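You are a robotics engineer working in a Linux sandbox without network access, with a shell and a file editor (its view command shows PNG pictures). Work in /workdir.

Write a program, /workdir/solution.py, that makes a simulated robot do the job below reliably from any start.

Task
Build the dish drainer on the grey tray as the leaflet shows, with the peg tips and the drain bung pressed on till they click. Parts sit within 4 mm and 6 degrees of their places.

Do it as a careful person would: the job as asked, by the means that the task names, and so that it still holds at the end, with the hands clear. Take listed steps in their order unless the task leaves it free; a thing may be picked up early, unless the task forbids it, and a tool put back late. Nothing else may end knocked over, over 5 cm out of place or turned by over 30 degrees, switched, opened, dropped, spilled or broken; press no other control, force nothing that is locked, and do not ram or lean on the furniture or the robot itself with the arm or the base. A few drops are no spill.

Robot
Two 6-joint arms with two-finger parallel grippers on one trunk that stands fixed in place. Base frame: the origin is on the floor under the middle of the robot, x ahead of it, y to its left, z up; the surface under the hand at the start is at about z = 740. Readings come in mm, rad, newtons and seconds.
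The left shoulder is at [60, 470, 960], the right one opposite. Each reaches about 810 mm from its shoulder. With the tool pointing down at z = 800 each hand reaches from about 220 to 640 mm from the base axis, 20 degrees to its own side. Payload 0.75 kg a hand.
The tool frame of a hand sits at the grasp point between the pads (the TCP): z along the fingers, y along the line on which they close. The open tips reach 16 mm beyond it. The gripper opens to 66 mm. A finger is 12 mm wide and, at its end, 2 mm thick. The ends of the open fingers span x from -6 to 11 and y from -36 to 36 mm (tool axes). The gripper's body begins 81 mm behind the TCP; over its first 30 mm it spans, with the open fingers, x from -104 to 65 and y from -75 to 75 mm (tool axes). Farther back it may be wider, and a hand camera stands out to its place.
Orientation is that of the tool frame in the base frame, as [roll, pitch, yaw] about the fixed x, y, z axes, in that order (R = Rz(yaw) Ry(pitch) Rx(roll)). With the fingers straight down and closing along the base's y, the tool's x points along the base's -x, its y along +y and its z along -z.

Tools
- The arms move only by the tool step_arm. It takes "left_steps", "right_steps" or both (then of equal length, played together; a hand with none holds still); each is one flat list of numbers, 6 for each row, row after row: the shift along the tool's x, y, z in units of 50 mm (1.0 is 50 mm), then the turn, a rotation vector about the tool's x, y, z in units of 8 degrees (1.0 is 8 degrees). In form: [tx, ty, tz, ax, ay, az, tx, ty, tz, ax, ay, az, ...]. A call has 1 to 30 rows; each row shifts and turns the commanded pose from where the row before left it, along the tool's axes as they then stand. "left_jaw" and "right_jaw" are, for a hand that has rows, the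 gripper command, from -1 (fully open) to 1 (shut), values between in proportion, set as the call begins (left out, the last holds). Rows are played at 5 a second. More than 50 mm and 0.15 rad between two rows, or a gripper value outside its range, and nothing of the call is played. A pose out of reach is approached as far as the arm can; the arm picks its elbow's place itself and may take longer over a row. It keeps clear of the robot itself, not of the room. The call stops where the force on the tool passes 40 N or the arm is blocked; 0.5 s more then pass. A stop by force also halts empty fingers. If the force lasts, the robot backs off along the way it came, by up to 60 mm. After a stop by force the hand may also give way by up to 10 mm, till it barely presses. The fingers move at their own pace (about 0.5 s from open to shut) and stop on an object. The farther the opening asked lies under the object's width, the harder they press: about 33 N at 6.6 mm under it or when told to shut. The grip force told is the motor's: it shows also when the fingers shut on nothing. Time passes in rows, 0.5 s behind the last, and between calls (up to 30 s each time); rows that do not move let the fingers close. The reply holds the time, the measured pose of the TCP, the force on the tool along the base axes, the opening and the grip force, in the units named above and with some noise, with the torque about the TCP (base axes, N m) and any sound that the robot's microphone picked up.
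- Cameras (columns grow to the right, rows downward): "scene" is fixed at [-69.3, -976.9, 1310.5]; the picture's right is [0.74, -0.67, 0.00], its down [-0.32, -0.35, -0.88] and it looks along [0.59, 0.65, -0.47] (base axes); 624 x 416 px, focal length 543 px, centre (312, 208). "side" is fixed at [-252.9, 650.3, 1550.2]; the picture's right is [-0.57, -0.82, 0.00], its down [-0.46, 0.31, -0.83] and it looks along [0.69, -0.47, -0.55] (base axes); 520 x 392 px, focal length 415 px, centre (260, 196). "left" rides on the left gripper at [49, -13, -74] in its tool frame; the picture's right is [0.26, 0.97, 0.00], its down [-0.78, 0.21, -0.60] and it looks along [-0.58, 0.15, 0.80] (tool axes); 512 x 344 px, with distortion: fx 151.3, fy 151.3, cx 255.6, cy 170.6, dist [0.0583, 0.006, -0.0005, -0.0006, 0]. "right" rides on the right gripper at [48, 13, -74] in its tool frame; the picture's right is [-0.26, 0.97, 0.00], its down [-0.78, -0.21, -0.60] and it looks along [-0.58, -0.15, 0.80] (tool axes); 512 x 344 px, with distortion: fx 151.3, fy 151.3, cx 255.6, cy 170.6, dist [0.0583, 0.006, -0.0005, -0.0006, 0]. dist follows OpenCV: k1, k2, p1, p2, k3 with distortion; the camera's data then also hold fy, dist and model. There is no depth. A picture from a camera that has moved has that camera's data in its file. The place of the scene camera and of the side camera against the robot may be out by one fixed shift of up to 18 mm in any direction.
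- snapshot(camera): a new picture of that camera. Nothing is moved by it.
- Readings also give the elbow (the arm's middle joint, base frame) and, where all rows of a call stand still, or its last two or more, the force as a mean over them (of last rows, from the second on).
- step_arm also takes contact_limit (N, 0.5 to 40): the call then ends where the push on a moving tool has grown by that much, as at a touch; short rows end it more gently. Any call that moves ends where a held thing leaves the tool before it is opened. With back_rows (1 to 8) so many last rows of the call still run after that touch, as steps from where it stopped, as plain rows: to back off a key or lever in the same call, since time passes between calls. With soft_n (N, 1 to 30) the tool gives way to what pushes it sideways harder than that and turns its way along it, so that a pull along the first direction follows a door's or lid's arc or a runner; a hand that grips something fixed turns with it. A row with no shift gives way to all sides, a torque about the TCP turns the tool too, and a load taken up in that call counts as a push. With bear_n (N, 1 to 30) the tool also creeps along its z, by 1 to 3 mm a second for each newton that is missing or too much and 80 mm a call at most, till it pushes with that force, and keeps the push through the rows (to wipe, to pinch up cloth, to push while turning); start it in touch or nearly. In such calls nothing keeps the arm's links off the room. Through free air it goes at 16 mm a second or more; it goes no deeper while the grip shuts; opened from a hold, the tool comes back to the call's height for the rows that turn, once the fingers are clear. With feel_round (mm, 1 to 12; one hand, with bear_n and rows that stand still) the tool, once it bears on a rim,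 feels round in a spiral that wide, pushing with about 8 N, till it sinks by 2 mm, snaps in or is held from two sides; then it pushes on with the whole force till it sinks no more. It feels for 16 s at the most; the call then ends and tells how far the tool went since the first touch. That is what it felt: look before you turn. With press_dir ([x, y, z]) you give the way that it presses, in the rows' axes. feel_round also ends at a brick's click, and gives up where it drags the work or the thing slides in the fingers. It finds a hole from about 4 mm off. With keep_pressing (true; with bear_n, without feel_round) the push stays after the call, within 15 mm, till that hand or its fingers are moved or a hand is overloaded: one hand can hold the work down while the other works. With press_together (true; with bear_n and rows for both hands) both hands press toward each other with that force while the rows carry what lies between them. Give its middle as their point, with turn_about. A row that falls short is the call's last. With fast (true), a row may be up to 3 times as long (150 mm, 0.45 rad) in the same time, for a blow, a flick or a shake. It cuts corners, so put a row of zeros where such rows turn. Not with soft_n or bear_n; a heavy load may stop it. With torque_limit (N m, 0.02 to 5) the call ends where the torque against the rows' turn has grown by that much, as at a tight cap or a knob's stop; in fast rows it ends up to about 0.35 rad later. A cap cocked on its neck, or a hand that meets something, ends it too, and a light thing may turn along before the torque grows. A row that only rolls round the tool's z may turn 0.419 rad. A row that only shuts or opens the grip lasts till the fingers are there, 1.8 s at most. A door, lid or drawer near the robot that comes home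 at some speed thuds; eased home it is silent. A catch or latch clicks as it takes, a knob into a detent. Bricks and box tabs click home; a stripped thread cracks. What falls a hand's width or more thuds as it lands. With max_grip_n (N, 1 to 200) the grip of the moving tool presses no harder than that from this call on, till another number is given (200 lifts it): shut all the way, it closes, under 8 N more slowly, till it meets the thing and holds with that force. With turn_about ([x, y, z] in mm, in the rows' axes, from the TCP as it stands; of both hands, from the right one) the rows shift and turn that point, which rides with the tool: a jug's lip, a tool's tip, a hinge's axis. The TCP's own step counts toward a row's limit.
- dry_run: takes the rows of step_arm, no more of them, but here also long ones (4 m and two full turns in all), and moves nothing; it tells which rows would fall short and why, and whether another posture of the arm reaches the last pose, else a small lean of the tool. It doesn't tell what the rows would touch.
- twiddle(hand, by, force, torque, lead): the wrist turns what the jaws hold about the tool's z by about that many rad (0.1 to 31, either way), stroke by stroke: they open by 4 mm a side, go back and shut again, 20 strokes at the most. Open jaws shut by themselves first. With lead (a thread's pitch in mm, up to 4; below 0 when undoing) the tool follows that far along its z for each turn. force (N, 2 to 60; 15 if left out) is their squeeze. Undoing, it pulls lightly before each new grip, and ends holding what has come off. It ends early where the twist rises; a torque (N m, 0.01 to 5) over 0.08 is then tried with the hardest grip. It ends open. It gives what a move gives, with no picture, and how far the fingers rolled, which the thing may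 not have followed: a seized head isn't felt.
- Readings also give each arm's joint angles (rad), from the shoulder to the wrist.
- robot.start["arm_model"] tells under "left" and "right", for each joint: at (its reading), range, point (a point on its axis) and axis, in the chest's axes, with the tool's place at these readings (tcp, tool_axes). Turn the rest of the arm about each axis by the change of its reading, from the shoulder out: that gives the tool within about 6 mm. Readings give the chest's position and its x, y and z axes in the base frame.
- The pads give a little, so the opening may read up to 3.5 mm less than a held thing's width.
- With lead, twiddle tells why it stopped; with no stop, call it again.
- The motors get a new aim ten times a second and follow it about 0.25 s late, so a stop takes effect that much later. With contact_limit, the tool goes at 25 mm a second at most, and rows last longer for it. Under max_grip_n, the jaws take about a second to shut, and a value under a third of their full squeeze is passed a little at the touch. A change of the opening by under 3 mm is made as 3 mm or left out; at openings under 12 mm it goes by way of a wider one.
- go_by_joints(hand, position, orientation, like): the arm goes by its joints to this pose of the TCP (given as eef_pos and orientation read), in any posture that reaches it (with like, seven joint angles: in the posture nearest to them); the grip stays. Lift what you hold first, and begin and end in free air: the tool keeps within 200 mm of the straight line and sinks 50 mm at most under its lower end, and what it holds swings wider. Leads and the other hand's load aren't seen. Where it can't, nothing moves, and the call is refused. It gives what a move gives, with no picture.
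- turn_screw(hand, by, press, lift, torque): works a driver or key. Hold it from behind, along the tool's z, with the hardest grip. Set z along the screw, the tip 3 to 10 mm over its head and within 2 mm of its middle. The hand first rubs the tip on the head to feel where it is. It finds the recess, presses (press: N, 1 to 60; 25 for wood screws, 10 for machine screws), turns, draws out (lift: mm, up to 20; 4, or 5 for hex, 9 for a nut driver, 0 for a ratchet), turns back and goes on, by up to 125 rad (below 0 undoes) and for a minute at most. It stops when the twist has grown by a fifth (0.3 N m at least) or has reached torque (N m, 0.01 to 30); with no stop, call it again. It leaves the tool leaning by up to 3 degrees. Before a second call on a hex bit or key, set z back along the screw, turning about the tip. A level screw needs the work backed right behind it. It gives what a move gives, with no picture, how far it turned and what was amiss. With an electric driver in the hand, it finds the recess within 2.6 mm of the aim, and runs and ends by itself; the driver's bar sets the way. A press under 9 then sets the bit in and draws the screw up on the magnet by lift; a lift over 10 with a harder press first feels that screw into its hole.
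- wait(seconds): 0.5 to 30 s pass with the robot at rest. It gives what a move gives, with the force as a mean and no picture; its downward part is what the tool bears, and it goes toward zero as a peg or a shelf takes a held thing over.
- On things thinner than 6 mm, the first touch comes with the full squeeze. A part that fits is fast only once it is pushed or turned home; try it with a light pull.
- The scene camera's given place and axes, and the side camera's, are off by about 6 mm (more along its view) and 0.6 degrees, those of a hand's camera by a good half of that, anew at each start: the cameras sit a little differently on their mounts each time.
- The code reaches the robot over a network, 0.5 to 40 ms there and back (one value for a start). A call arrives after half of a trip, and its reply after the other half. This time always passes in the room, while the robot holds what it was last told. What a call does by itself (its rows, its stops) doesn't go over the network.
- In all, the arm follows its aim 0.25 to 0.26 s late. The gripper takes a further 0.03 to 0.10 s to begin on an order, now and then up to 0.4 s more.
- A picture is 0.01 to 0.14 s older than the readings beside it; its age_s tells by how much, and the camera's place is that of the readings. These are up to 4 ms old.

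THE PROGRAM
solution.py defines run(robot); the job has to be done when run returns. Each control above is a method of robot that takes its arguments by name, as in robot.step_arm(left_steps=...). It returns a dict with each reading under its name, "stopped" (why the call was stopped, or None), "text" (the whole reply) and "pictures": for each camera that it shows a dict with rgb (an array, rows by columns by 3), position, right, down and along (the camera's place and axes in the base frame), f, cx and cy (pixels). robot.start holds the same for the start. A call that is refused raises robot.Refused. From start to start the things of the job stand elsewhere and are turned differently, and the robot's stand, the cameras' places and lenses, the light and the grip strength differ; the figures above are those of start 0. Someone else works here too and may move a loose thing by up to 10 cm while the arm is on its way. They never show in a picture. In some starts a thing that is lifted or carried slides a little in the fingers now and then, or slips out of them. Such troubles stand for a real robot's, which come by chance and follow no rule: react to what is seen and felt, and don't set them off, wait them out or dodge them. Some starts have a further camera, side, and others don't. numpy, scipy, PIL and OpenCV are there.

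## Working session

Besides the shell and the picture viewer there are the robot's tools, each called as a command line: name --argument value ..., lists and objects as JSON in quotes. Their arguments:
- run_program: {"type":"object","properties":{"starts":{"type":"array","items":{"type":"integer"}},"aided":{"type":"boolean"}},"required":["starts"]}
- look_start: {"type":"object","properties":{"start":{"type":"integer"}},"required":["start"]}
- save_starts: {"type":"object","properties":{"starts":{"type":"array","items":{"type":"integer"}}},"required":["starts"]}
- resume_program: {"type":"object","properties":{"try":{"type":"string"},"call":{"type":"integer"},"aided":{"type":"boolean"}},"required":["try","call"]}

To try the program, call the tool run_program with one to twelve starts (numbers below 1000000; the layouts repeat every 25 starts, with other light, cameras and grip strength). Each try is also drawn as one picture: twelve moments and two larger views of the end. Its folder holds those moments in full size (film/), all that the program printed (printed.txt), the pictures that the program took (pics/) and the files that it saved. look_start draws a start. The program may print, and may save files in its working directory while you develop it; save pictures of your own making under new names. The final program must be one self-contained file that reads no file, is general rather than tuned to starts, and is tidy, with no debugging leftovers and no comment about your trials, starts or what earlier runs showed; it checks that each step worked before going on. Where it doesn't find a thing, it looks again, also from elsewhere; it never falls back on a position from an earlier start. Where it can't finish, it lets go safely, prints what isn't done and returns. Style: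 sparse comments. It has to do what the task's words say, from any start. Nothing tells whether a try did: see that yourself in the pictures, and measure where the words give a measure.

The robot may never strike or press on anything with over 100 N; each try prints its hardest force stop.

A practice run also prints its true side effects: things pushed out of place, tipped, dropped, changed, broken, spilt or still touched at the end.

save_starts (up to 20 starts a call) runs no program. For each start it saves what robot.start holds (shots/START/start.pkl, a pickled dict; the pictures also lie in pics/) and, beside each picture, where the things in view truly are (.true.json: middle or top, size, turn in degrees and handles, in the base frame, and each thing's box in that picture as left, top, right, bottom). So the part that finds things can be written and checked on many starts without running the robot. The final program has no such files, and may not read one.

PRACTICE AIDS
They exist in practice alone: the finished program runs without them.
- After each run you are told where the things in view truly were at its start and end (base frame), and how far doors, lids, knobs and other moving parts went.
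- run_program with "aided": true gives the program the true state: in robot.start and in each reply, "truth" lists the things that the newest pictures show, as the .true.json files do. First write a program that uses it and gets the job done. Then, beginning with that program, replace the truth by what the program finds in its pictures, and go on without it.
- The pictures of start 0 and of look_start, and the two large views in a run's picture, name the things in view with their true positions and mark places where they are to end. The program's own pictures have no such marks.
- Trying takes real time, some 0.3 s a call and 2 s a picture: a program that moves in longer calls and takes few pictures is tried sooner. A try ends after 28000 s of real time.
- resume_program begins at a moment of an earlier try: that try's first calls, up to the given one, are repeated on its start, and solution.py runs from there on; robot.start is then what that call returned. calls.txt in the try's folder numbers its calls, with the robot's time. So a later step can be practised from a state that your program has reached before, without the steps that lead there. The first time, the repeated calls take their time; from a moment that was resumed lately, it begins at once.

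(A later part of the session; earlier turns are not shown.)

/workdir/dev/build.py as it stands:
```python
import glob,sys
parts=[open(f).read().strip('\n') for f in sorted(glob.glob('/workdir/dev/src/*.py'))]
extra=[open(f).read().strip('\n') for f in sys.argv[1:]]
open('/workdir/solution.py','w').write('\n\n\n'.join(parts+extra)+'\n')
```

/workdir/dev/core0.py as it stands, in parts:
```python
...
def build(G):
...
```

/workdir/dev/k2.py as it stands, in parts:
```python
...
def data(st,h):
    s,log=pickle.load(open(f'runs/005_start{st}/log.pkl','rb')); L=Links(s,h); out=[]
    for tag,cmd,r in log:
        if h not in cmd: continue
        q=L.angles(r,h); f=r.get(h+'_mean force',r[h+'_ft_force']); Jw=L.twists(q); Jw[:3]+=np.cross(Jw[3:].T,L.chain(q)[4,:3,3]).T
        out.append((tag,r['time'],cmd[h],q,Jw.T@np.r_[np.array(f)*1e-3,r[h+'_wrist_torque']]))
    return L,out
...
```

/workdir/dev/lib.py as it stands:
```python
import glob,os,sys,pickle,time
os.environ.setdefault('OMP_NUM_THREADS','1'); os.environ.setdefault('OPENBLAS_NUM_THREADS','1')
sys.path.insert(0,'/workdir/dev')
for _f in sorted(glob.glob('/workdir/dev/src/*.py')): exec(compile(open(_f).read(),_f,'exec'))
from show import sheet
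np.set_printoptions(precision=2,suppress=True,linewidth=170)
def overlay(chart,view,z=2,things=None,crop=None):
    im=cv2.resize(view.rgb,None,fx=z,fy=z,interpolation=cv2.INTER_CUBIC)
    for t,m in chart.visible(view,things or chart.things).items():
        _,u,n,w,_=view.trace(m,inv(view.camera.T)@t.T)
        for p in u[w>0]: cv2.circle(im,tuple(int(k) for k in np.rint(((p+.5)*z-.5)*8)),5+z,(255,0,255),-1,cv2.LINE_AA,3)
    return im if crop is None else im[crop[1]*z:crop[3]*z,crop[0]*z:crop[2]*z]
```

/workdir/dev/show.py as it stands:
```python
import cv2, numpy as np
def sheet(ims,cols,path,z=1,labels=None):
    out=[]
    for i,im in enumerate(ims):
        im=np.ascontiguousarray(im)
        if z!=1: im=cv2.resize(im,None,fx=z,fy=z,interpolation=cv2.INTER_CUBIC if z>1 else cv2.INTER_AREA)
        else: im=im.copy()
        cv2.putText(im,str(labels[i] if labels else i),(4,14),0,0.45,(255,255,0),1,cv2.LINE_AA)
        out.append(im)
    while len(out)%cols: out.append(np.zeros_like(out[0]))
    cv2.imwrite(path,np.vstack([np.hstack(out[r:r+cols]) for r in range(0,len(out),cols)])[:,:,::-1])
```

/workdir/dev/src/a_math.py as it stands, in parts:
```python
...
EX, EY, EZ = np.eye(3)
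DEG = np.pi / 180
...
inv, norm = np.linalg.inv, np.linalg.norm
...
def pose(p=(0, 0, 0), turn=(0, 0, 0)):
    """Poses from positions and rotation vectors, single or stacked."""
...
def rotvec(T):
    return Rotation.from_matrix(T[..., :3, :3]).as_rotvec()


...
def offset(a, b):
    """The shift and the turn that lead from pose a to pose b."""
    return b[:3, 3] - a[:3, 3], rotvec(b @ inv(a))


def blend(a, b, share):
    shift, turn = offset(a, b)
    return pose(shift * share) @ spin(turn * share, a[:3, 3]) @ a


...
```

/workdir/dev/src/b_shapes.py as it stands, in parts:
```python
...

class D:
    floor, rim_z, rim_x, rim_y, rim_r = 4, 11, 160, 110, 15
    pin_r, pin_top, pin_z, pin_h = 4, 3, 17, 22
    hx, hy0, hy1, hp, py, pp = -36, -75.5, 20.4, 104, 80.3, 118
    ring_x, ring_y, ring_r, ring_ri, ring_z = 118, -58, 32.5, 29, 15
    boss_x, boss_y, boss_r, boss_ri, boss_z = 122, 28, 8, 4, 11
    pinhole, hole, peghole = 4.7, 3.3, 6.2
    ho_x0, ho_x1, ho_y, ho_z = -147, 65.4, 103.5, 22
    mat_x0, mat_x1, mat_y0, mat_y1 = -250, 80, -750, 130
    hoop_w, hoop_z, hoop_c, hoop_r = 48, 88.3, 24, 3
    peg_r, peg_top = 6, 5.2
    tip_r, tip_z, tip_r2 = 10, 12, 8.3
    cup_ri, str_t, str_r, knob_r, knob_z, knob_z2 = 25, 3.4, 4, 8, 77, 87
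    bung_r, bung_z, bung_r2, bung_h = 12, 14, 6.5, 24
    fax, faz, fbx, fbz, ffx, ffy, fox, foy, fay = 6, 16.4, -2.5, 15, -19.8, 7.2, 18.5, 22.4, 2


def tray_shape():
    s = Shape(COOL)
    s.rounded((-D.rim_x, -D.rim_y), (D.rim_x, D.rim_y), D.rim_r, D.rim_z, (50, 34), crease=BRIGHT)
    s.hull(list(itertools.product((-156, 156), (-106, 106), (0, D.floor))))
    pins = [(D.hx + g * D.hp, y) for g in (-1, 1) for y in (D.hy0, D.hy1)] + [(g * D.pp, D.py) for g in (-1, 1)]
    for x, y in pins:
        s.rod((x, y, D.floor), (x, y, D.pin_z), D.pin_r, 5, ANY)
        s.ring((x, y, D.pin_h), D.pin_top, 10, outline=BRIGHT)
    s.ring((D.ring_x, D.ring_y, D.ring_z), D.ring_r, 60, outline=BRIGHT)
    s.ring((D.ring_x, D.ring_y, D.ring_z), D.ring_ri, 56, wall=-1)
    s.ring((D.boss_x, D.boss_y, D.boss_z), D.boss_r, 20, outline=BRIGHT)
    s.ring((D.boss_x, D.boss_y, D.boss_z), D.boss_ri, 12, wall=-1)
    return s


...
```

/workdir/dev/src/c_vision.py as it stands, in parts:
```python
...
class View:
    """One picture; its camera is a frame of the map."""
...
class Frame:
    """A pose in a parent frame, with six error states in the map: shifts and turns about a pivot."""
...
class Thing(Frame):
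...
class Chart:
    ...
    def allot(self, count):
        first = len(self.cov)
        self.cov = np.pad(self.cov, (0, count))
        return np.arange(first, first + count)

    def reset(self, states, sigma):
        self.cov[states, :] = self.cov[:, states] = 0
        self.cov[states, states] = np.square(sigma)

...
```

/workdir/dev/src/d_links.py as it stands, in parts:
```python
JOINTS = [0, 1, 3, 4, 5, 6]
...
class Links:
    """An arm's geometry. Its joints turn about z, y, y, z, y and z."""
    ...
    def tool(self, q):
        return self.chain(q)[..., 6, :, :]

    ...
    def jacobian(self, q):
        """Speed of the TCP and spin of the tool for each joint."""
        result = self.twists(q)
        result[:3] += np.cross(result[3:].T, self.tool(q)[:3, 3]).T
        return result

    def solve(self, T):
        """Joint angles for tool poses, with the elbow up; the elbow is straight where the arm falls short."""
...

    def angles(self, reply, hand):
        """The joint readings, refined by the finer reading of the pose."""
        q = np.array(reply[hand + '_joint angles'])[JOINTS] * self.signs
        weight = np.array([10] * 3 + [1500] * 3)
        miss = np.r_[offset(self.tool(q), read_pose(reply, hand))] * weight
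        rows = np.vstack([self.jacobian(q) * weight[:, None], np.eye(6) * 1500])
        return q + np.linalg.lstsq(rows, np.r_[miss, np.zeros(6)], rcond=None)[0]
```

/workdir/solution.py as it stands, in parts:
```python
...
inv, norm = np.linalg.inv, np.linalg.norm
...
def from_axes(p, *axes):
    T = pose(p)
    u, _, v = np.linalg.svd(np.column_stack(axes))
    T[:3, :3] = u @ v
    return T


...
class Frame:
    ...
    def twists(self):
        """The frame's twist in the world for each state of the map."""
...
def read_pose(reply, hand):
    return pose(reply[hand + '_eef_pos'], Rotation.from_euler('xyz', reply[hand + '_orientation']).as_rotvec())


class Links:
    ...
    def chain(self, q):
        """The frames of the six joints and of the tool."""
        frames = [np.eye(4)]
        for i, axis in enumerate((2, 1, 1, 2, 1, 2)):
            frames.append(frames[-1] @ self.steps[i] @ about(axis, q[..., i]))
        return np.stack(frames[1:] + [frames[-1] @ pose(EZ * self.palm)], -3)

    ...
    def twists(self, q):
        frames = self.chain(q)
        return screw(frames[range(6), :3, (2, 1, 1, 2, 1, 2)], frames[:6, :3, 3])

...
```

```bash
cd /workdir; cat > dev/k3.py <<'EOF'
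from k2 import *
S=np.array([1,-1,1,1,-1,1.])
for st in (0,3,5):
  for h in ('right','left'):
    L,o=data(st,h); print(st,h)
    for a,b in zip(o,o[1:]):
        if b[0][0]=='step' and abs(b[0][1])in(.005,.012) and st==0 or b[0][0]=='creep' and st==3:
            d=(b[3]-a[3])*S*1e3; print(f'{str(b[0]):18s}',d,(b[2]-b[3])*S*1e3,L.jacobian(b[3])@(b[2]-b[3])*[1,1,1,1e3,1e3,1e3])
EOF
python dev/k3.py
```

```text
0 right
('step', 0.005)    [   0.1    0.3   -0.2    3.4   -0.7    0.0] [   5.4   25.9    1.1   -0.0    5.2    7.7] [   0.3    1.7    7.0    9.2  -28.5   -2.3]
('step', -0.005)   [   0.2    0.0   -0.2   -5.3   -0.9    2.0] [  -1.3   17.0   -6.8   -0.3   -0.8    0.6] [   2.1    0.3    6.7    7.0  -21.9   -1.8]
('step', 0.012)    [  11.9    0.8    4.1    9.8    8.2   15.8] [  -1.3   25.8    4.7    2.8    5.2   -3.4] [  -0.3    0.1    6.0   11.1  -24.1    1.0]
('step', -0.012)   [  -4.4    0.3    0.2   -9.4   -1.8   -9.1] [  -9.0    9.6  -12.6   -0.8   -5.5   -6.7] [   3.6   -1.6    6.2    4.8  -16.0   -2.0]
('step', 0.005)    [   3.4   -0.6   -0.1    0.8    4.0    4.5] [   1.1   14.4   -1.9    5.0    4.7    0.3] [   0.5    2.4    8.2   17.8  -12.2    0.4]
('step', -0.005)   [  -2.1   -0.1   -0.3    3.5   -0.1   -3.3] [  -3.4   11.2   -6.8   -3.9   -1.6   -1.2] [   3.1   -0.6    8.2    7.7  -14.8   -1.6]
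('step', 0.012)    [   7.1    0.3    1.0    8.1    1.1    4.1] [   3.6   25.5    8.8   -0.8   10.0    7.7] [  -0.8    1.9   10.9   19.7  -19.8   -1.5]
('step', -0.012)   [  -8.9   -0.4   -0.1  -10.3    0.2   -3.9] [  -2.3   14.8   -2.1   -4.0   -1.1   -2.0] [   1.9   -0.9    8.6    7.0  -14.4    0.5]
('step', 0.005)    [   0.0   -0.0    0.2   -3.5    0.0    3.3] [   2.4   14.5   -0.6   11.8    4.7   -3.6] [   1.2    2.4    9.5   14.0  -15.4   -3.5]
('step', -0.005)   [  -0.6   -0.0    0.1    7.1   -0.2   -8.3] [  -3.6   10.2   -8.6   -0.1   -0.6   -0.2] [   4.0   -0.4    9.0    7.4  -16.9   -3.1]
('step', 0.012)    [   8.1   -0.5   -0.0    3.3    2.2   13.3] [   2.2   24.3    1.4    8.5    7.9   -0.1] [   2.0    2.0   14.3   16.0  -24.4   -6.5]
('step', -0.012)   [  -6.0    0.2   -0.0  -10.1   -0.4   -1.0] [  -5.9   11.4  -13.5    6.7   -6.6  -12.6] [   5.0   -0.1   11.5   10.5  -21.6    4.0]
0 left
('step', 0.005)    [   3.1    0.8    1.2    4.2    2.8   -0.2] [   0.5   27.8    1.7    2.0    6.0   -0.4] [   1.0    0.2    7.4   -8.3  -31.2    0.2]
('step', -0.005)   [  -3.2    0.5    0.2   -0.5    0.8   -0.5] [  -2.7   18.6   -7.6   -3.1   -0.3   -5.5] [   1.9   -2.0    7.3  -10.7  -23.8    4.0]
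('step', 0.012)    [   9.8    0.6    3.4    6.2    9.6    6.2] [   2.7   27.1    2.1    3.5    2.6    1.7] [   0.5    1.3    7.1   -5.5  -27.2   -0.3]
('step', -0.012)   [  -6.8    0.2   -0.5   -5.6   -6.6   -2.8] [  -3.2   11.2  -15.7   -3.8   -5.2   -7.6] [   3.3   -2.8    7.5  -10.0  -19.6    5.9]
('step', 0.005)    [   1.5    0.0   -0.3    8.5    5.9   -0.6] [   2.2   11.7    0.1    4.9    3.1   -0.8] [   1.4    1.3    5.3   -0.8  -15.3    0.5]
('step', -0.005)   [  -1.4    0.0   -0.0   -0.6   -3.9   -4.0] [  -2.7    7.3  -10.5   -0.3   -0.9   -1.9] [   3.0   -2.2    6.5   -6.0  -16.1   -0.7]
('step', 0.012)    [   7.5    0.8    1.7   11.8    4.5    8.5] [   3.0   20.6    3.1    1.7    9.0    1.0] [   1.8    0.9    8.4   -6.9  -25.4    0.2]
('step', -0.012)   [  -8.6   -0.1   -0.0   -4.8    0.9  -15.8] [  -1.2    7.5  -14.7   -7.6   -6.5    4.4] [   3.1   -2.7    7.6   -9.9  -13.0   -1.4]
('step', 0.005)    [   1.0   -0.6   -1.0    4.2    5.0   -0.0] [   4.5   13.3   -3.0   -2.2   -2.1    2.1] [   2.0    1.9    7.8   -1.4  -16.2    2.7]
('step', -0.005)   [   0.3   -0.4   -0.8   -4.7   -3.7   -0.7] [  -1.4    8.8   -9.7   -4.5   -4.7   -0.3] [   3.1   -1.5    7.9   -5.3  -15.7   -1.6]
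('step', 0.012)    [  11.1   -0.0    1.0   10.1    0.9    7.3] [   0.4   23.2    4.9   -2.0    8.8    4.1] [   1.6    1.1   10.0    5.0  -25.7    4.1]
('step', -0.012)   [ -10.2   -0.0   -2.3   -9.4   -4.2  -13.8] [  -3.6    9.9  -13.6   -6.0   -4.7    1.0] [   4.4   -2.6    9.8   -5.8  -21.5   -4.1]
3 right
('creep', 1)       [   5.1    0.1   -0.5    7.1   -0.2    0.8] [   1.4    9.8   -1.5   -0.3    6.7    5.6] [   1.6    0.9    3.2    5.5  -17.1   -4.2]
('creep', 1)       [  11.6    0.3    8.3    6.8   10.2   16.5] [  -0.2   19.5    0.1    3.0    6.4   -0.9] [   1.1    0.9    5.4   11.2  -23.4   -0.5]
('creep', 1)       [   9.5    1.9    6.7    9.5    9.3   11.9] [   0.4   27.6    3.5    3.4    7.1   -2.8] [   0.2    0.9    6.8   13.7  -28.3    1.7]
('creep', -1)      [  -8.8   -0.5   -0.1   -7.8   -3.6  -11.9] [  -0.9   18.1   -6.4    1.2    0.7   -0.9] [   2.1    0.7    6.9    9.5  -23.3   -0.5]
('creep', -1)      [ -10.0    0.5   -2.3   -9.0   -0.9   -5.4] [  -0.8    7.6  -14.1    0.2   -8.5   -5.5] [   2.7    0.7    6.1    4.6  -12.5    4.7]
('creep', -1)      [  -9.8   -0.5   -9.2   -7.1  -10.8  -12.1] [  -1.0   -1.9  -14.9   -2.7   -7.6   -3.4] [   3.2    0.2    3.6   -0.7   -5.9    3.4]
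('creep', 1)       [   5.0   -0.5   -0.1    7.2    1.9    3.2] [   2.7   13.1   -2.2   -1.5    6.5    0.6] [   0.9    2.6    7.9   13.8  -16.8    3.9]
('creep', 1)       [  11.3    0.6    9.8    7.1   13.4   14.0] [   1.4   22.5   -2.0    1.4    3.1   -3.5] [   0.8    2.1   12.5   18.8  -19.3    4.9]
('creep', 1)       [  11.3    0.1    6.1    9.6    4.4    9.2] [   0.1   32.4    2.0    1.8    8.7   -2.7] [   1.4    2.1   16.6   27.5  -26.9    3.8]
('creep', -1)      [  -6.2    0.0    0.4   -7.2   -0.2   -4.2] [  -3.7   22.3   -8.5   -1.0   -1.2   -8.4] [   3.6    0.4   14.5   17.2  -22.6    4.5]
('creep', -1)      [ -12.8    0.1   -3.6   -6.8   -5.7  -21.7] [  -0.8   12.3  -14.9   -4.1   -5.4    3.3] [   3.5    1.5   11.3   12.4  -19.1   -3.9]
('creep', -1)      [  -6.7   -0.7   -7.3  -10.2   -8.2   -4.4] [  -4.1    3.0  -17.6   -3.9   -7.2   -2.3] [   4.5    0.0    7.2    5.2  -12.9   -2.4]
('creep', 1)       [   9.7   -0.2   -0.5   -3.1    4.1   19.1] [   1.7   13.9   -4.3    4.3    4.5   -0.6] [   2.4    1.9   10.1   10.6  -19.1   -2.7]
('creep', 1)       [   8.0    0.3    9.3   19.2   11.6    0.2] [   3.7   23.7   -3.6   -4.8    2.9    9.3] [   1.9    2.4   14.8   11.1  -23.9   -2.5]
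('creep', 1)       [  12.1    0.3    9.4   -4.1   10.4   22.6] [   1.7   33.4   -3.0    9.3    2.5   -3.3] [   3.0    2.8   20.8   21.4  -33.4   -2.1]
('creep', -1)      [  -5.6   -0.3    1.1    1.7   -4.7  -13.9] [  -2.7   23.7  -14.2   -2.4   -2.8    0.6] [   5.8    1.2   18.4   14.3  -32.6   -0.3]
('creep', -1)      [ -13.9    0.1   -8.0   -6.5   -8.3  -18.0] [   1.2   13.6  -16.2   -5.9   -4.4    8.6] [   4.2    2.7   13.1   10.9  -21.1    0.3]
('creep', -1)      [  -8.8   -1.5  -15.2  -20.6  -16.1    0.4] [  -0.0    5.1  -11.0    4.6    1.6   -1.8] [   3.6    1.8    7.3    9.4  -15.4   -1.9]
3 left
('creep', 1)       [  10.9   -0.5   -0.6    1.0   -0.0    8.2] [  -3.5   11.2   -2.9    6.7    8.5   -0.7] [   2.6   -0.5    3.9   -1.0  -23.5   -5.2]
('creep', 1)       [  10.3    0.7    7.6   12.9   14.3   14.3] [  -3.8   20.5   -0.5    3.8    4.2   -5.1] [   1.0   -0.7    5.9   -4.1  -25.3   -0.2]
('creep', 1)       [   6.3    2.3    3.5   12.1    5.3    1.3] [  -0.1   28.2    6.0    1.7    8.9    3.6] [   0.2    0.2    6.3   -7.5  -30.2   -4.6]
('creep', -1)      [  -9.2    0.1    0.6   -2.0    0.2   -6.8] [  -0.8   18.2   -4.6   -6.3   -1.3    0.4] [   0.8   -1.7    6.4  -11.9  -18.7    1.2]
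('creep', -1)      [  -9.7    1.0   -0.5  -14.6   -7.5   -3.5] [  -1.1    7.1  -14.1   -1.8   -3.8   -6.1] [   3.3   -1.7    5.9   -6.8  -16.1    5.6]
('creep', -1)      [ -10.4   -2.7  -10.2   -6.5  -11.1  -15.5] [  -0.7   -0.2  -13.9   -5.2   -2.7   -0.6] [   3.2   -2.3    3.8   -8.1   -8.9    1.8]
('creep', 1)       [  11.7    0.0   -1.0   -1.3   -0.4   10.6] [   0.0    7.4   -6.2    4.2   12.6    1.7] [   4.6   -1.0    5.9   -4.6  -25.8   -4.9]
('creep', 1)       [   6.6   -0.7    0.5   10.2   14.7    7.9] [   3.4   18.2    3.3    3.9    7.9    3.8] [   1.6    1.5    7.3   -2.7  -22.5   -2.9]
('creep', 1)       [  11.9    0.5   13.2    8.0   14.7   14.1] [   1.4   27.7    0.0    5.9    3.2   -0.3] [   2.0    0.9   12.2   -4.1  -31.0   -1.3]
('creep', -1)      [  -7.8   -0.1   -0.3   -2.8   -1.2   -4.3] [  -0.7   17.8   -9.7   -1.2   -5.5   -6.0] [   2.5   -1.2   10.5   -9.0  -20.9    6.2]
('creep', -1)      [ -11.7    0.3   -4.0   -8.4  -15.8  -19.6] [   0.9    7.5  -15.7   -2.8    0.3    3.6] [   5.1   -1.7    8.3   -8.6  -21.5   -1.3]
('creep', -1)      [  -8.5   -0.3   -6.5   -7.7   -4.7   -4.2] [  -0.6   -2.2  -19.2   -5.2   -5.0   -2.2] [   4.6   -2.5    4.9   -8.6  -10.1    4.4]
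('creep', 1)       [   4.2   -0.7   -0.2    3.2   -0.1   12.7] [  -0.2   13.9   -4.4    2.5    5.3   -6.7] [   3.0    0.9    8.0    2.9  -17.8    6.9]
('creep', 1)       [  12.4    0.3    4.3   15.7    9.1    3.7] [  -2.7   23.6    1.4   -3.2    6.2   -0.4] [   2.2   -0.7   11.4    1.6  -25.8    3.5]
('creep', 1)       [   7.5    0.2   13.5   10.1   13.9    6.3] [  -0.2   33.4   -2.1   -3.3    2.3    3.2] [   3.8    0.1   17.3    2.2  -38.7    0.6]
('creep', -1)      [  -7.0    0.4   -0.9   -1.9   -4.0   -6.8] [  -3.2   23.0  -11.2  -11.4   -3.7    0.1] [   5.3   -2.6   15.8   -8.9  -32.6    1.0]
('creep', -1)      [  -8.1    0.1   -9.0   -8.5  -11.6  -13.2] [  -5.1   12.9  -12.2  -12.9   -2.1    3.3] [   5.0   -3.5   11.4   -8.9  -26.2   -1.5]
('creep', -1)      [ -12.3   -0.3  -13.1  -12.0  -11.0   -7.6] [  -2.8    3.2   -9.1  -10.9   -1.1    0.9] [   3.4   -2.3    5.5   -8.7  -12.6    1.9]
5 right
5 left
```

```bash
cd /workdir; cat > dev/k4.py <<'EOF'
from k2 import *
S=np.array([1,-1,1,1,-1,1.])
O=[data(st,'right') for st in (0,1,2,3,5,9)]
for i,x in enumerate(O[0][1]):
    if 100<i<146 and (x[0][0] in('step','ramp','creep','gbj') or x[0]=='still'):
        E=np.array([o[i][2]-o[i][3] for L,o in O])*1e3
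        print(f'{str(x[0]):18s}','j1',E[:,0],'j4',E[:,3],'j6',E[:,5])
EOF
python dev/k4.py
```

```text
still              j1 [   2.3    2.9    1.9    3.2    1.3    3.9] j4 [  12.2    8.3   13.3   14.9   16.5    6.4] j6 [  -3.6   -2.8   -7.7   -9.6  -10.5   -2.2]
('step', -0.005)   j1 [  -3.6   -3.8   -2.5   -0.6   -5.3   -2.5] j4 [  -0.1    7.5    0.7    5.2   10.3    5.3] j6 [  -0.2  -10.6   -0.6   -1.4  -12.0   -1.6]
still              j1 [  -3.6   -3.7   -2.2   -0.5   -4.9   -2.5] j4 [  -0.1    7.5    5.2    5.2    8.6    8.3] j6 [  -0.2  -10.6   -0.8   -1.4  -10.1   -3.8]
('step', 0.012)    j1 [   2.2   -0.0    4.1    5.0    3.8    4.4] j4 [   8.5    0.8   -0.7    1.2   10.1    2.0] j6 [  -0.1    3.4   10.7   10.4    0.2    6.9]
still              j1 [   1.5   -0.5    3.7    5.2    3.6    4.4] j4 [   8.5    0.6   -0.8   -0.7   10.4    1.8] j6 [  -2.0    3.4   10.7   10.5   -0.2    7.1]
('step', -0.012)   j1 [  -5.9   -1.8   -1.6   -3.4   -3.8   -4.0] j4 [   6.7  -12.9   -6.1    0.7    6.5    0.8] j6 [ -12.6   12.5    5.0   -2.2   -8.6   -1.6]
still              j1 [  -5.6   -1.4   -0.9   -2.7   -3.7   -3.7] j4 [   7.1  -12.7    1.9    0.6    2.9    5.1] j6 [ -12.8   12.9    0.1   -2.0   -3.2   -5.5]
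('step', 0.025)    j1 [   1.7    4.3    2.6    0.5    2.6    2.1] j4 [   9.1    4.1    2.2    9.7    7.6    4.2] j6 [  -6.3    8.1    5.2   -2.8   -2.5    3.2]
still              j1 [   0.5    3.8    2.0    0.4    0.3    1.7] j4 [   7.6    4.2   -2.6    2.4    9.2   -0.5] j6 [  -6.0    3.7    5.7   -1.1   -6.1    3.7]
('step', -0.025)   j1 [  -6.1   -2.2   -1.8   -2.3   -2.7   -3.7] j4 [   7.6   -1.8  -10.7   -8.5   -8.8   -1.9] j6 [ -12.6   -3.3    5.4    4.0    1.6   -5.5]
still              j1 [  -5.7   -1.4   -1.6   -2.0   -2.8   -3.0] j4 [   8.4   -1.6   -8.9   -6.0    3.3   -1.8] j6 [ -12.1   -0.1    5.2    3.5   -5.2   -3.7]
('step', 0.06)     j1 [   5.7    4.0    2.2    3.3    4.8    4.3] j4 [  14.1   13.8    6.6   20.4    0.0    4.1] j6 [  -1.9   -9.5    2.9  -15.2    8.0    2.3]
still              j1 [   5.5    4.1    2.1    3.4    4.2    4.1] j4 [   7.2    9.2    0.3   12.7   -1.7    4.0] j6 [  -1.3   -9.1    0.2   -9.6    7.2    2.3]
('step', -0.06)    j1 [   0.6   -1.2   -3.8   -5.0   -2.6   -3.4] j4 [  -2.1    3.2   -3.9   -1.4  -11.2   -0.7] j6 [  -0.6   -7.5   -3.7   -1.5    6.7   -2.0]
still              j1 [   1.0   -0.3   -3.5   -5.1   -2.3   -3.4] j4 [  -0.0    2.9    5.3   -1.4  -10.5    7.2] j6 [  -0.1   -5.3   -3.5   -1.5    7.1   -7.6]
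('ramp', 1)        j1 [   4.4    4.0    3.2   -0.6    3.6    2.4] j4 [  11.7   10.2  -10.9    6.0   -0.6   -2.1] j6 [  -2.1   -4.8   13.2    1.2    3.0   11.2]
('ramp', -1)       j1 [  -3.4   -0.8   -0.1   -3.6   -2.3   -3.7] j4 [  -5.2    8.1   -7.2    5.0    3.1    0.5] j6 [  -0.1   -9.8    4.8   -5.3   -0.0   -3.6]
('ramp', 1)        j1 [   2.9    3.6    1.8    0.9    4.3    3.5] j4 [  13.1    8.0   10.6    4.2    1.2    1.5] j6 [  -5.2   -4.0   -2.3   -4.6    4.9    7.0]
('ramp', -1)       j1 [  -1.6   -0.9   -2.5    1.4   -4.5   -3.7] j4 [  -4.2   -0.1    0.1   -8.7    1.2    8.7] j6 [  -0.6   -3.4    1.1    8.6   -7.1  -12.1]
('creep', 1)       j1 [   6.6    1.6   -0.1    1.7    1.1    2.3] j4 [  -3.0   13.3   15.1    4.3   16.7    9.6] j6 [   4.5   -9.1   -9.5   -0.6  -14.6   -0.9]
('creep', 1)       j1 [   6.4    1.6    1.0    3.7    2.6    5.2] j4 [   4.6    6.7    9.1   -4.8    5.7   -0.7] j6 [   3.1    0.7   -2.6    9.3   -4.7    5.5]
('creep', 1)       j1 [   5.3    3.1    2.2    1.7    1.2    3.0] j4 [  -2.9   -1.3    2.6    9.3   11.3    9.7] j6 [   8.8    4.0    1.3   -3.3   -6.8   -5.0]
('creep', -1)      j1 [  -1.7   -5.6   -4.6   -2.7   -3.9   -3.6] j4 [   9.1   11.3   11.4   -2.4    4.3   -2.7] j6 [  -8.4  -10.9  -15.6    0.6   -7.5    5.6]
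('creep', -1)      j1 [  -0.2   -4.3   -2.8    1.2   -1.3   -4.6] j4 [  -4.1   -0.8    7.8   -5.9   -4.2    8.6] j6 [   4.3   -7.4  -13.0    8.6    5.0  -10.8]
('creep', -1)      j1 [  -0.6   -2.9   -1.7   -0.0   -5.3   -1.7] j4 [  -5.1   -2.2   10.5    4.6    5.4    0.1] j6 [   7.3   -0.3   -7.3   -1.8   -7.0    1.9]
```

```bash
cd /workdir
cat > dev/k5.py <<'EOF'
from k2 import *
np.set_printoptions(precision=2,formatter={'float':lambda v:f'{v:6.2f}'})
S=np.array([1,-1,1,1,-1,1.])
def grav(L,q):
    F=L.chain(q)[:,:3,3]; tw=L.twists(q)
    pts=[((F[1]+F[2])/2,.8,2),((F[2]+F[4])/2,1.0,4),(F[4]*.6+F[6]*.4,1.0,6)]
    return np.array([sum(-m*9.81e-3*(tw[:3,i]+np.cross(tw[3:,i],c))[2] for c,m,n in pts if i<n) for i in range(6)])
for h in ('right','left'):
  O=[data(st,h) for st in (0,1,2,3,5,9)]; L=O[0][0]; o=O[0][1]; seg=np.cumsum([x[0]==('gbj',h) for x in o])
  for k in (1,2,3):
    up=[i for i,x in enumerate(o) if seg[i]==k and x[0] in(('ramp',1),('step',.06))]; dn=[i for i,x in enumerate(o) if seg[i]==k and x[0] in(('ramp',-1),('step',-.06))]
    E=np.array([[x[2]-x[3] for x in oo] for _,oo in O])*1e3
    U,Dn=E[:,up].mean(1),E[:,dn].mean(1)
    print(h,k,'G',grav(L,o[up[0]][3]*.5+o[dn[0]][3]*.5),'sag',((U+Dn)/2).mean(0),'w',((U-Dn)/2*S).mean(0),'sd w',((U-Dn)/2).std(0)[:3],'sd sag',((U+Dn)/2).std(0)[:3])
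s=pickle.load(open('shots/0/start.pkl','rb')); print({k:v for k,v in s['pictures']['left'].items() if k!='rgb'})
for st in range(4):
  s=pickle.load(open(f'shots/{st}/start.pkl','rb')); p=s['pictures']['right']
  print((inv(read_pose(s,'right'))@from_axes(p['position'],p['right'],p['down'],p['along']))[:3].ravel()*np.tile([100,100,100,1],3))
EOF
python dev/k5.py
```

```text
right 1 G [  0.00   4.08   4.11  -0.02   0.01  -0.00] sag [ -0.57 -12.46  -5.48   0.17  -1.40  -0.95] w [  3.00  13.49   8.81   2.96   5.12   3.17] sd w [  0.87   1.15   0.61] sd sag [  1.01   0.95   1.15]
right 2 G [  0.00   8.90   4.40   0.13   0.16  -0.00] sag [ -0.34 -24.00  -6.61  -0.97  -1.10  -0.67] w [  2.39  21.26   9.44   3.47   5.40   3.38] sd w [  0.44   1.64   0.94] sd sag [  0.76   0.87   1.54]
right 3 G [  0.00   8.82   4.25  -0.22   0.24   0.00] sag [  0.48 -24.37  -5.85   2.69  -2.39  -0.89] w [  2.77  20.01   8.53   3.52   4.72   1.11] sd w [  0.67   1.80   1.86] sd sag [  0.76   0.87   1.46]
left 1 G [  0.00   4.06   4.11  -0.02   0.01   0.00] sag [ -0.01 -12.33  -6.41   0.17  -0.80  -1.22] w [  2.47  13.15   8.43   3.48   4.30   2.45] sd w [  0.58   0.73   1.44] sd sag [  0.60   0.71   0.50]
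left 2 G [  0.00   6.63   4.19  -0.08   0.21   0.00] sag [ -0.40 -17.48  -6.55   1.01  -2.68  -2.19] w [  2.71  17.46   9.74   3.99   5.43   3.04] sd w [  1.43   1.34   1.12] sd sag [  0.94   0.94   1.44]
left 3 G [  0.00   7.86   3.92   0.33   0.00  -0.00] sag [ -1.38 -21.05  -5.54  -5.12  -1.70   0.97] w [  2.50  18.65   8.27   3.18   4.65   1.64] sd w [  0.82   1.55   1.85] sd sag [  0.81   1.68   1.90]
{'position': array([321.90, 651.30, 1114.20]), 'right': array([ -0.26,   0.97,  -0.01]), 'down': array([  0.79,   0.22,   0.57]), 'along': array([  0.55,   0.14,  -0.82]), 'f': 151.3, 'cx': 255.6, 'cy': 170.6, 'fy': 151.3, 'dist': array([  0.06,   0.01,  -0.00,  -0.00,   0.00]), 'model': 'radial', 'age_s': 0.028}
[-25.57 -77.52 -57.77  47.80  96.68 -20.59 -15.16  14.64  -0.14 -59.72  80.21 -74.04]
[-25.62 -77.52 -57.74  50.15  96.66 -20.77 -15.01  12.80  -0.35 -59.66  80.26 -73.99]
[-25.50 -77.58 -57.72  48.39  96.70 -20.49 -15.17  13.79  -0.06 -59.68  80.24 -73.06]
[-25.49 -77.60 -57.70  49.64  96.70 -20.54 -15.10  13.56  -0.14 -59.64  80.27 -73.58]
```

```bash
cd /workdir; python - <<'EOF'
import re
p='dev/src/b_shapes.py'; s=open(p).read()
a=s.index('class D:'); b=s.index('def tray_shape')
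s=s[:a]+'''class D:
    floor, rim_z, rim_x, rim_y, rim_r = 4, 15, 160, 110, 17.4
    pin_r, pin_top, pin_z, pin_h = 4.2, 3, 17, 22
    hx, hy0, hy1, hp, py, pp = -36, -76, 20, 104, 80, 118
    ring_x, ring_y, ring_r, ring_ri, ring_z = 118, -58, 32.2, 28.7, 18
    boss_x, boss_y, boss_r, boss_ri, boss_z = 122, 28, 8, 4, 13.3
    pinhole, hole, peghole = 4.63, 3.2, 6.2
    ho_x0, ho_x1, ho_y, ho_z = -147.4, 64.8, 104, 22
    mat_x0, mat_x1, mat_y0, mat_y1 = -250.3, 77.5, -749, 129.5
    hoop_w, hoop_z, hoop_c, hoop_r = 48, 88, 23.3, 3
    peg_r, peg_top = 6, 5.2
    tip_r, tip_z, tip_r2 = 9.8, 12, 8.3
    cup_ri, str_t, str_r, knob_r, knob_z, knob_z2 = 25, 3.8, 4, 8.1, 78.7, 87.3
    bung_r, bung_z, bung_r2, bung_h = 12, 14, 6.5, 24
    fax, faz, fbx, fbz, ffx, ffy, fox, foy, fay = 4.7, 16.4, -4.7, 14.7, -29.4, 7.6, 16.8, 24.3, 2.3


'''+s[b:]
open(p,'w').write(s)
EOF
cat > dev/c1.py <<'EOF'
import sys; sys.path.insert(0,'/workdir/dev')
from lib import *
import json
ims=[]
for st in range(25):
    s=pickle.load(open(f'shots/{st}/start.pkl','rb')); ims.append(s['pictures']['scene']['rgb'])
sheet(ims[:20],4,'dev/v/a.png',0.75)
EOF
python dev/c1.py
```

```text
(no output)
```

View /workdir/dev/v/a.png

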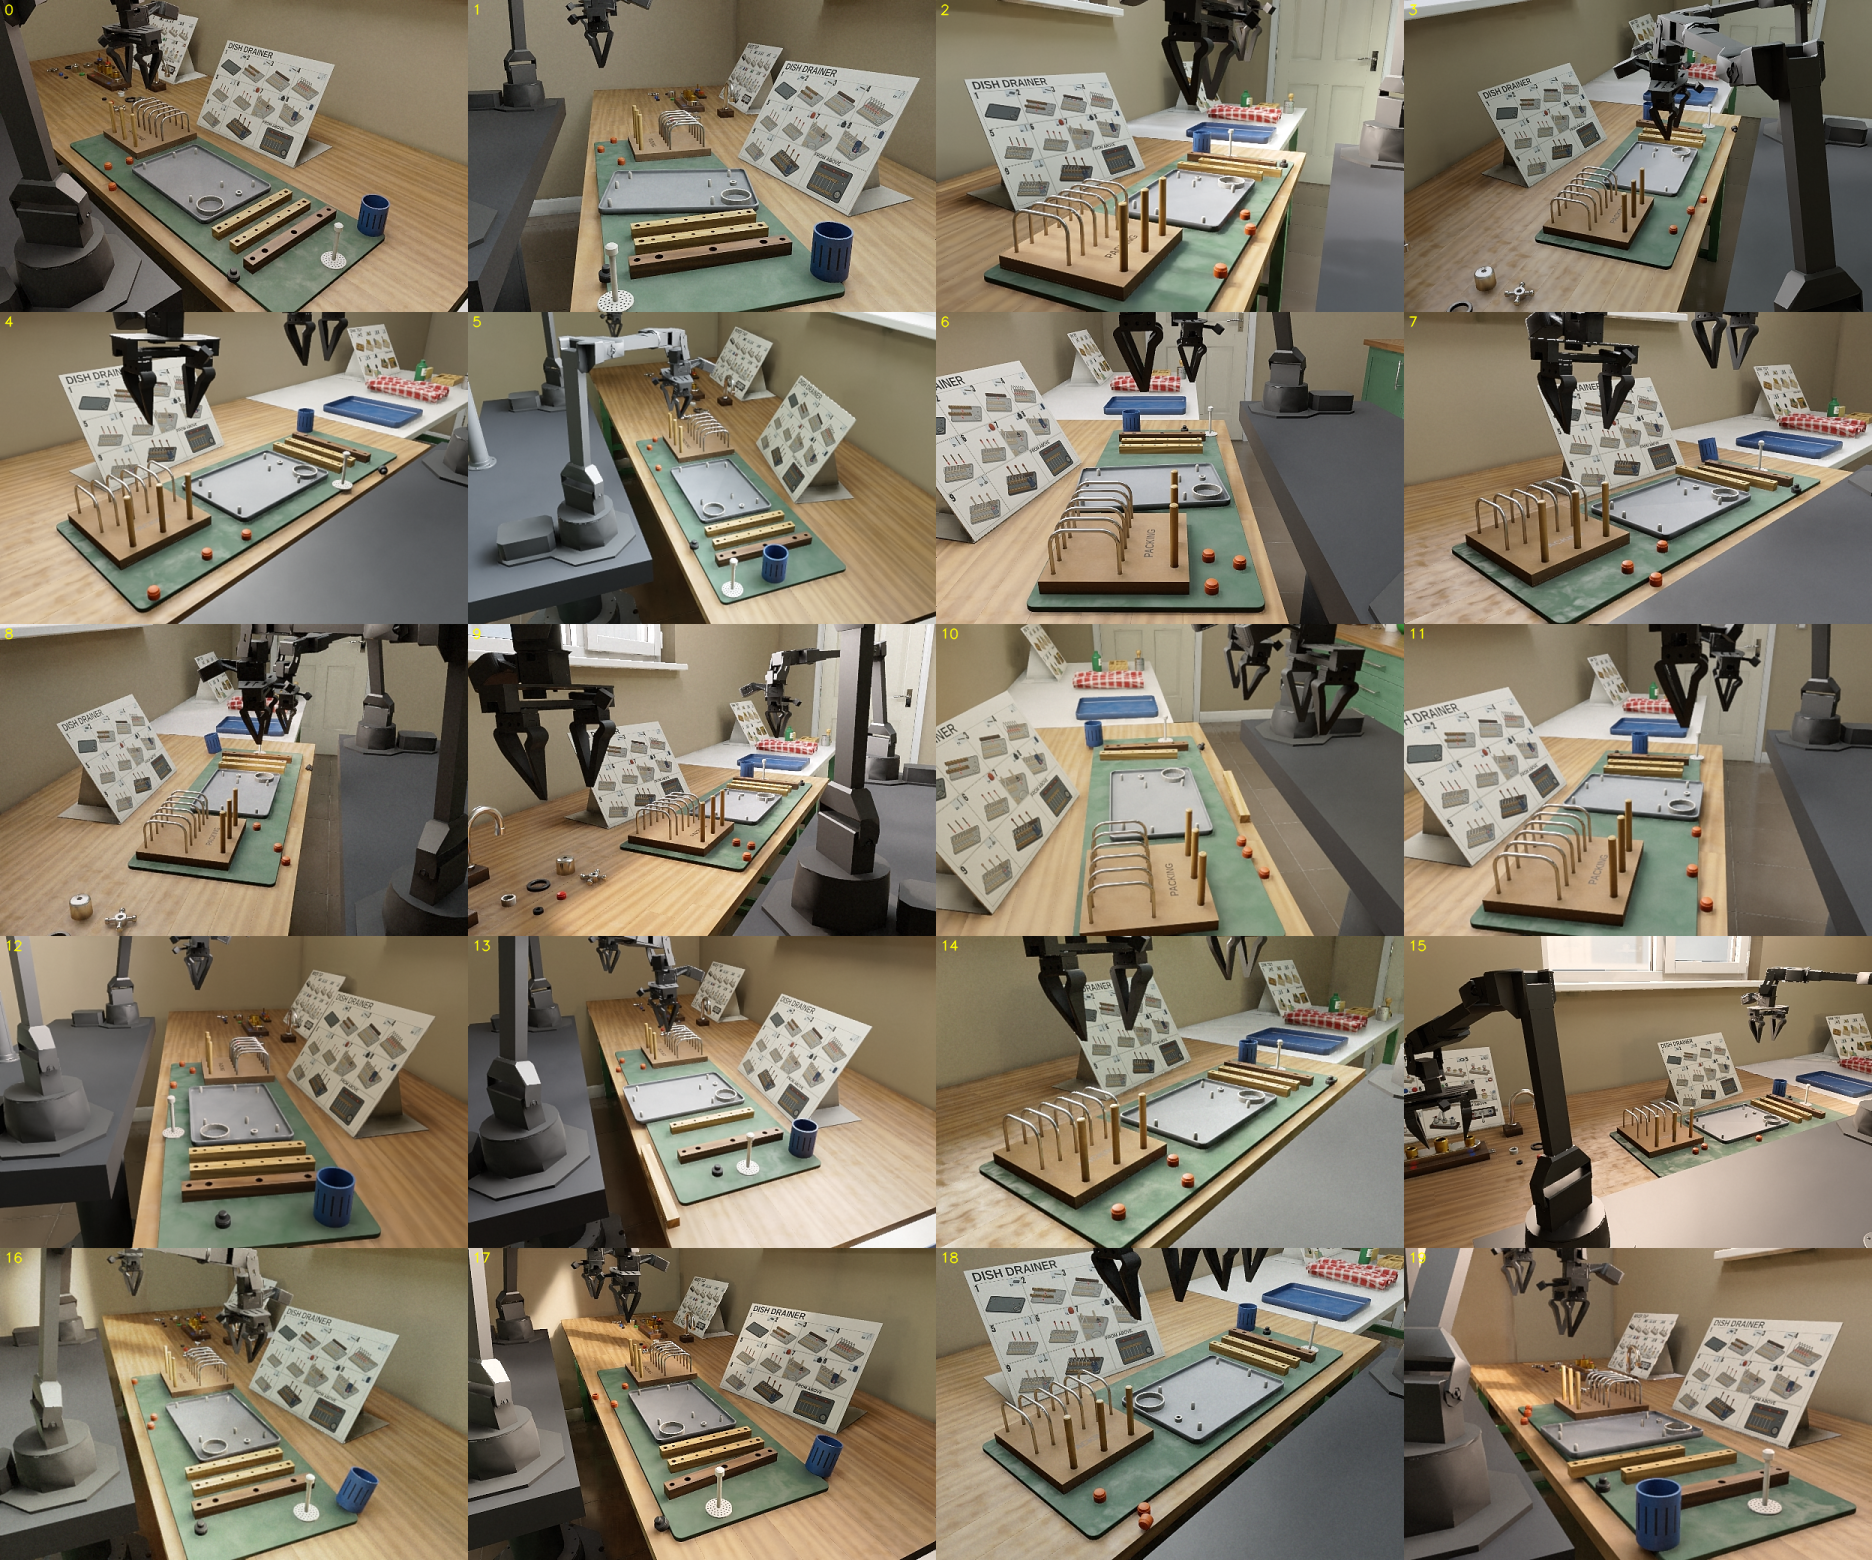

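```bash
cd /workdir; cat > dev/src/f_arm.py <<'EOF'
OFFSETS = np.array([15, 10, 10, 45, 25, 50]) * 1e-3
WANDER = 1.2e-3
SAG = np.array([0, 2.72, 1.45, 12, 10, 0]) * 1e-3
FRICTION, LOAD_FRICTION = np.array([2.7, 6.8, 8.8, 3.4, 5, 2.8]) * 1e-3, np.array([0, 1.58, 0, 0, 0, 0]) * 1e-3
OPEN = 66.0


def camera_pose(picture):
    return from_axes(picture['position'], picture['right'], picture['down'], picture['along'])


def eased(length, step):
    """Shares of a way for rows that start and end gently."""
    count = int(np.ceil(length / step)) + (2 if length > step else 0) or 1
    speed = np.minimum(np.minimum(np.arange(count), np.arange(count)[::-1]) + 1, 3)
    return np.cumsum(speed) / speed.sum()


class Arm:
    """An arm as a frame of the map, which holds what has to be added to the joint readings."""

    def __init__(self, world, hand):
        start = world.robot.start
        self.world, self.hand, self.links = world, hand, Links(start, hand)
        self.states, self.errors = world.allot(12), np.zeros(12)
        world.reset(self.states, np.r_[OFFSETS, [WANDER] * 6])
        self.reading, self.aim, self.held = self.links.angles(start, hand), None, None
        self.mount = inv(read_pose(start, hand)) @ camera_pose(world.picture(hand))
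        self.camera = Frame(world, self, self.mount, [3.5] * 3 + [0.008] * 3)
        self.fingers = [Thing(world, kind, self, pose(), [0.1, 0.2, 0.1] + [0.001] * 3) for kind in ('finger+', 'finger-')]
        self.fingers[0].margin = self.fingers[1].margin = 1.5
        self.width = 0
        world.owners += [self, self.camera]
        self.read(start)

    @property
    def bias(self):
        return self.errors[:6] + self.errors[6:]

    def correct(self, change):
        self.errors = self.errors + change
        self.q = self.reading + self.bias
        self.T = self.links.tool(self.q)
        self.joint_twists = None

    def twists(self):
        if self.joint_twists is None:
            self.joint_twists = np.tile(self.links.twists(self.q), 2)
        result = np.zeros((6, len(self.world.cov)))
        result[:, self.states] = self.joint_twists
        return result

    def turn_to(self, reading):
        """Takes new joint readings; the part of the errors that goes with the posture fades."""
        kept, cov, states = np.exp(-norm(reading - self.reading) / 0.6), self.world.cov, self.states[6:]
        cov[states, :] *= kept
        cov[:, states] *= kept
        cov[states, states] += WANDER ** 2 * (1 - kept ** 2)
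        self.reading = reading
        self.correct(np.r_[np.zeros(6), self.errors[6:] * (kept - 1)])

    def read(self, reply):
        self.turn_to(self.links.angles(reply, self.hand))
        for finger, side in zip(self.fingers, (1, -1)):
            finger.local = pose(EY * side * (reply[self.hand + '_width'] - self.width) / 2) @ finger.local
        self.width = reply[self.hand + '_width']
        self.force = np.array(reply.get(self.hand + '_mean force', reply[self.hand + '_ft_force']))

    def snapshot(self):
        picture = self.world.picture(self.hand)
        self.turn_to(self.links.refine(self.reading, camera_pose(picture) @ inv(self.mount)))
        return View(picture, self.camera)

    def aim_for(self, q, turning):
        """The joint command that brings the arm to q against its sag and its friction."""
        load = self.links.weight_torques(q)
        return q - self.bias - SAG * load + (FRICTION + LOAD_FRICTION * np.abs(load)) * np.tanh(turning / 7e-4)

    def anchor(self):
        """Makes the commanded pose known, in free air."""
        aim = self.aim_for(self.q, np.zeros(6))
        T = self.links.tool(aim)
        angles = np.insert(aim * self.links.signs, 2, 0)
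        self.world.call('go_by_joints', hand=self.hand, position=T[:3, 3].tolist(), like=angles.tolist(),
                        orientation=Rotation.from_matrix(T[:3, :3]).as_euler('xyz').tolist())
        self.aim = aim

    def play(self, aims, opening=None, **options):
        """Sends joint commands as rows; a stop ends it."""
        if opening is not None:
            options[self.hand + '_jaw'] = float(np.clip(1 - 2 * opening / OPEN, -1, 1))
        for first in range(0, len(aims), 30):
            poses = self.links.tool(np.vstack([self.aim, aims[first:first + 30]]))
            steps = inv(poses[:-1]) @ poses[1:]
            rows = np.hstack([steps[:, :3, 3] / 50, rotvec(steps) / (8 * DEG)]).round(6)
            reply = self.world.call('step_arm', **{self.hand + '_steps': rows.ravel().tolist()}, **options)
            self.aim = aims[first:first + 30][-1]
            if reply['stopped']:
                break
        return reply

    def follow(self, path, opening=None, rest=1, **options):
        """Goes through true joint angles, one row each."""
        aims, last, turning = [], self.q, np.zeros(6)
        for q in path:
            turning = q - last if (q != last).any() else turning
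            aims.append(self.aim_for(q, turning))
            last = q
        return self.play(np.array(aims + aims[-1:] * rest), opening, **options)

    def swing(self, start, end, step=34):
        """Joint angles on the straight way between two postures."""
        poses = self.links.tool(start + (end - start) * np.linspace(0, 1, 13)[:, None])
        steps = inv(poses[:-1]) @ poses[1:]
        length = 12 * max(norm(steps[:, :3, 3], axis=1).max(), 300 * norm(rotvec(steps), axis=1).max())
        return list(start + (end - start) * eased(max(length, 150 * np.abs(end - start).max()), step)[:, None])

    def line(self, start, end, step=20):
        """Joint angles on the straight way between two tool poses."""
        shift, turn = offset(start, end)
        shares = eased(max(norm(shift), 300 * norm(turn)), step)
        return list(self.links.solve(np.array([blend(start, end, share) for share in shares])))
EOF
python - <<'EOF'
p='/workdir/dev/src/d_links.py'; s=open(p).read()
a=s.index('    def angles(')
s=s[:a]+'''    def refine(self, q, T):
        """Coarse joint readings, refined by the finer reading of the pose."""
        weight = np.array([10] * 3 + [1500] * 3)
        rows = np.vstack([self.jacobian(q) * weight[:, None], np.eye(6) * 400])
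        return q + np.linalg.lstsq(rows, np.r_[np.r_[offset(self.tool(q), T)] * weight, np.zeros(6)], rcond=None)[0]

    def angles(self, reply, hand):
        return self.refine(np.array(reply[hand + '_joint angles'])[JOINTS] * self.signs, read_pose(reply, hand))

    def weight_torques(self, q):
        """Roughly what the links' weight does at each joint, in N m."""
        frames = self.chain(q)
        points, axes = frames[:, :3, 3], frames[range(6), :3, (2, 1, 1, 2, 1, 2)]
        middles = np.array([points[1] + points[2], points[2] + points[4], 1.2 * points[4] + 0.8 * points[6]]) / 2
        borne = (np.arange(6)[:, None] < [2, 4, 6]) * [0.8, 1.0, 1.0] * 9.81e-3
        return (borne * np.cross(axes[:, None], middles - points[:, None])[..., 2]).sum(1) * -1
'''
open(p,'w').write(s)
EOF
cat > dev/src/h_world.py <<'EOF'
DOWN = pose(turn=EY * np.pi)


def hand_pose(place, yaw=0, lean=0, toward=0):
    """The tool pointing down, turned by yaw and then leaning its tip toward a bearing; in degrees."""
    axis = np.array([np.sin(toward * DEG), -np.cos(toward * DEG), 0])
    return pose(place, axis * lean * DEG) @ pose(turn=EZ * yaw * DEG) @ DOWN


class World(Chart):
    def __init__(self, robot):
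        super().__init__()
        self.robot, self.arms = robot, []
        self.left, self.right = self.arms = [Arm(self, hand) for hand in ('left', 'right')]

    def picture(self, camera):
        return self.robot.snapshot(camera=camera)['pictures'][camera]

    def call(self, tool, **arguments):
        reply = getattr(self.robot, tool)(**arguments)
        for arm in self.arms:
            arm.read(reply)
        return reply
EOF
cat > dev/exp/survey1.py <<'EOF'
import pickle
SURVEY={'right':[((380,-230,990),0,0,0),((470,-200,960),15,15,0),((470,-60,970),70,25,60),((340,-130,930),30,0,0),((420,-330,900),-80,10,-60),((340,-520,930),-30,0,0),((510,-560,930),20,15,0),((330,-620,900),0,15,-90)],
 'left':[((380,130,1000),0,0,0),((460,130,980),-30,25,-30),((330,50,960),-70,10,-70),((400,220,960),50,20,-20),((320,200,930),0,0,0)]}
def run(robot):
    w=World(robot); log=[]
    def go(arm,T):
        q=arm.links.solve(T); r=arm.follow(arm.swing(arm.q,q),OPEN); print(np.r_[offset(T,arm.T)[0],offset(T,arm.T)[1]*1e3].round(1),r['stopped']) if 0 else None
        log.append(('go',arm.hand,T,arm.T)); return r
    for arm,s in ((w.left,1),(w.right,-1)):
        arm.anchor(); go(arm,hand_pose((300,480*s,1080)))
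    for arm,s in ((w.right,-1),(w.left,1)):
        for a in SURVEY[arm.hand]:
            r=go(arm,hand_pose(*a)); s_=robot.snapshot(camera=arm.hand); log.append(('pic',arm.hand,s_['pictures'][arm.hand],r,s_.get('truth')))
        go(arm,hand_pose((300,480*s,1080)))
    pickle.dump((robot.start,log),open('log.pkl','wb'))
EOF
python dev/build.py dev/exp/survey1.py; python - <<'EOF'
import sys; sys.path.insert(0,'/workdir/dev')
from lib import *
exec(open('dev/exp/survey1.py').read())
s=pickle.load(open(f'shots/0/start.pkl','rb'))
class R:
    start=s
    def snapshot(self,camera): return s
    def go_by_joints(self,**k): print(k); return s
    def step_arm(self,**k):
        r=np.array(k.get('left_steps') or k['right_steps']).reshape(-1,6); print(len(r),norm(r[:,:3],axis=1).max()*50,norm(r[:,3:],axis=1).max()*8*DEG); return s
w=World(R())
for h in SURVEY:
    for a in SURVEY[h]: q=getattr(w,h).links.solve(hand_pose(*a)); print(q,getattr(w,h).links.weight_torques(q))
w.right.anchor(); w.right.follow(w.right.swing(w.right.q,w.right.links.solve(hand_pose(*SURVEY['right'][4]))))
EOF
```

```text
Traceback (most recent call last):
  File "<stdin>", line 13, in <module>
  File "/workdir/dev/src/d_links.py", line 79, in weight_torques
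    return (borne * np.cross(axes[:, None], middles - points[:, None])[..., 2]).sum(1) * -1
                    ~~~~~~~~^^^^^^^^^^^^^^^^^^^^^^^^^^^^^^^^^^^^^^^^^^
ValueError: shape mismatch: objects cannot be broadcast to a single shape.  Mismatch is between arg 0 with shape (6, 1) and arg 1 with shape (7, 3).
```

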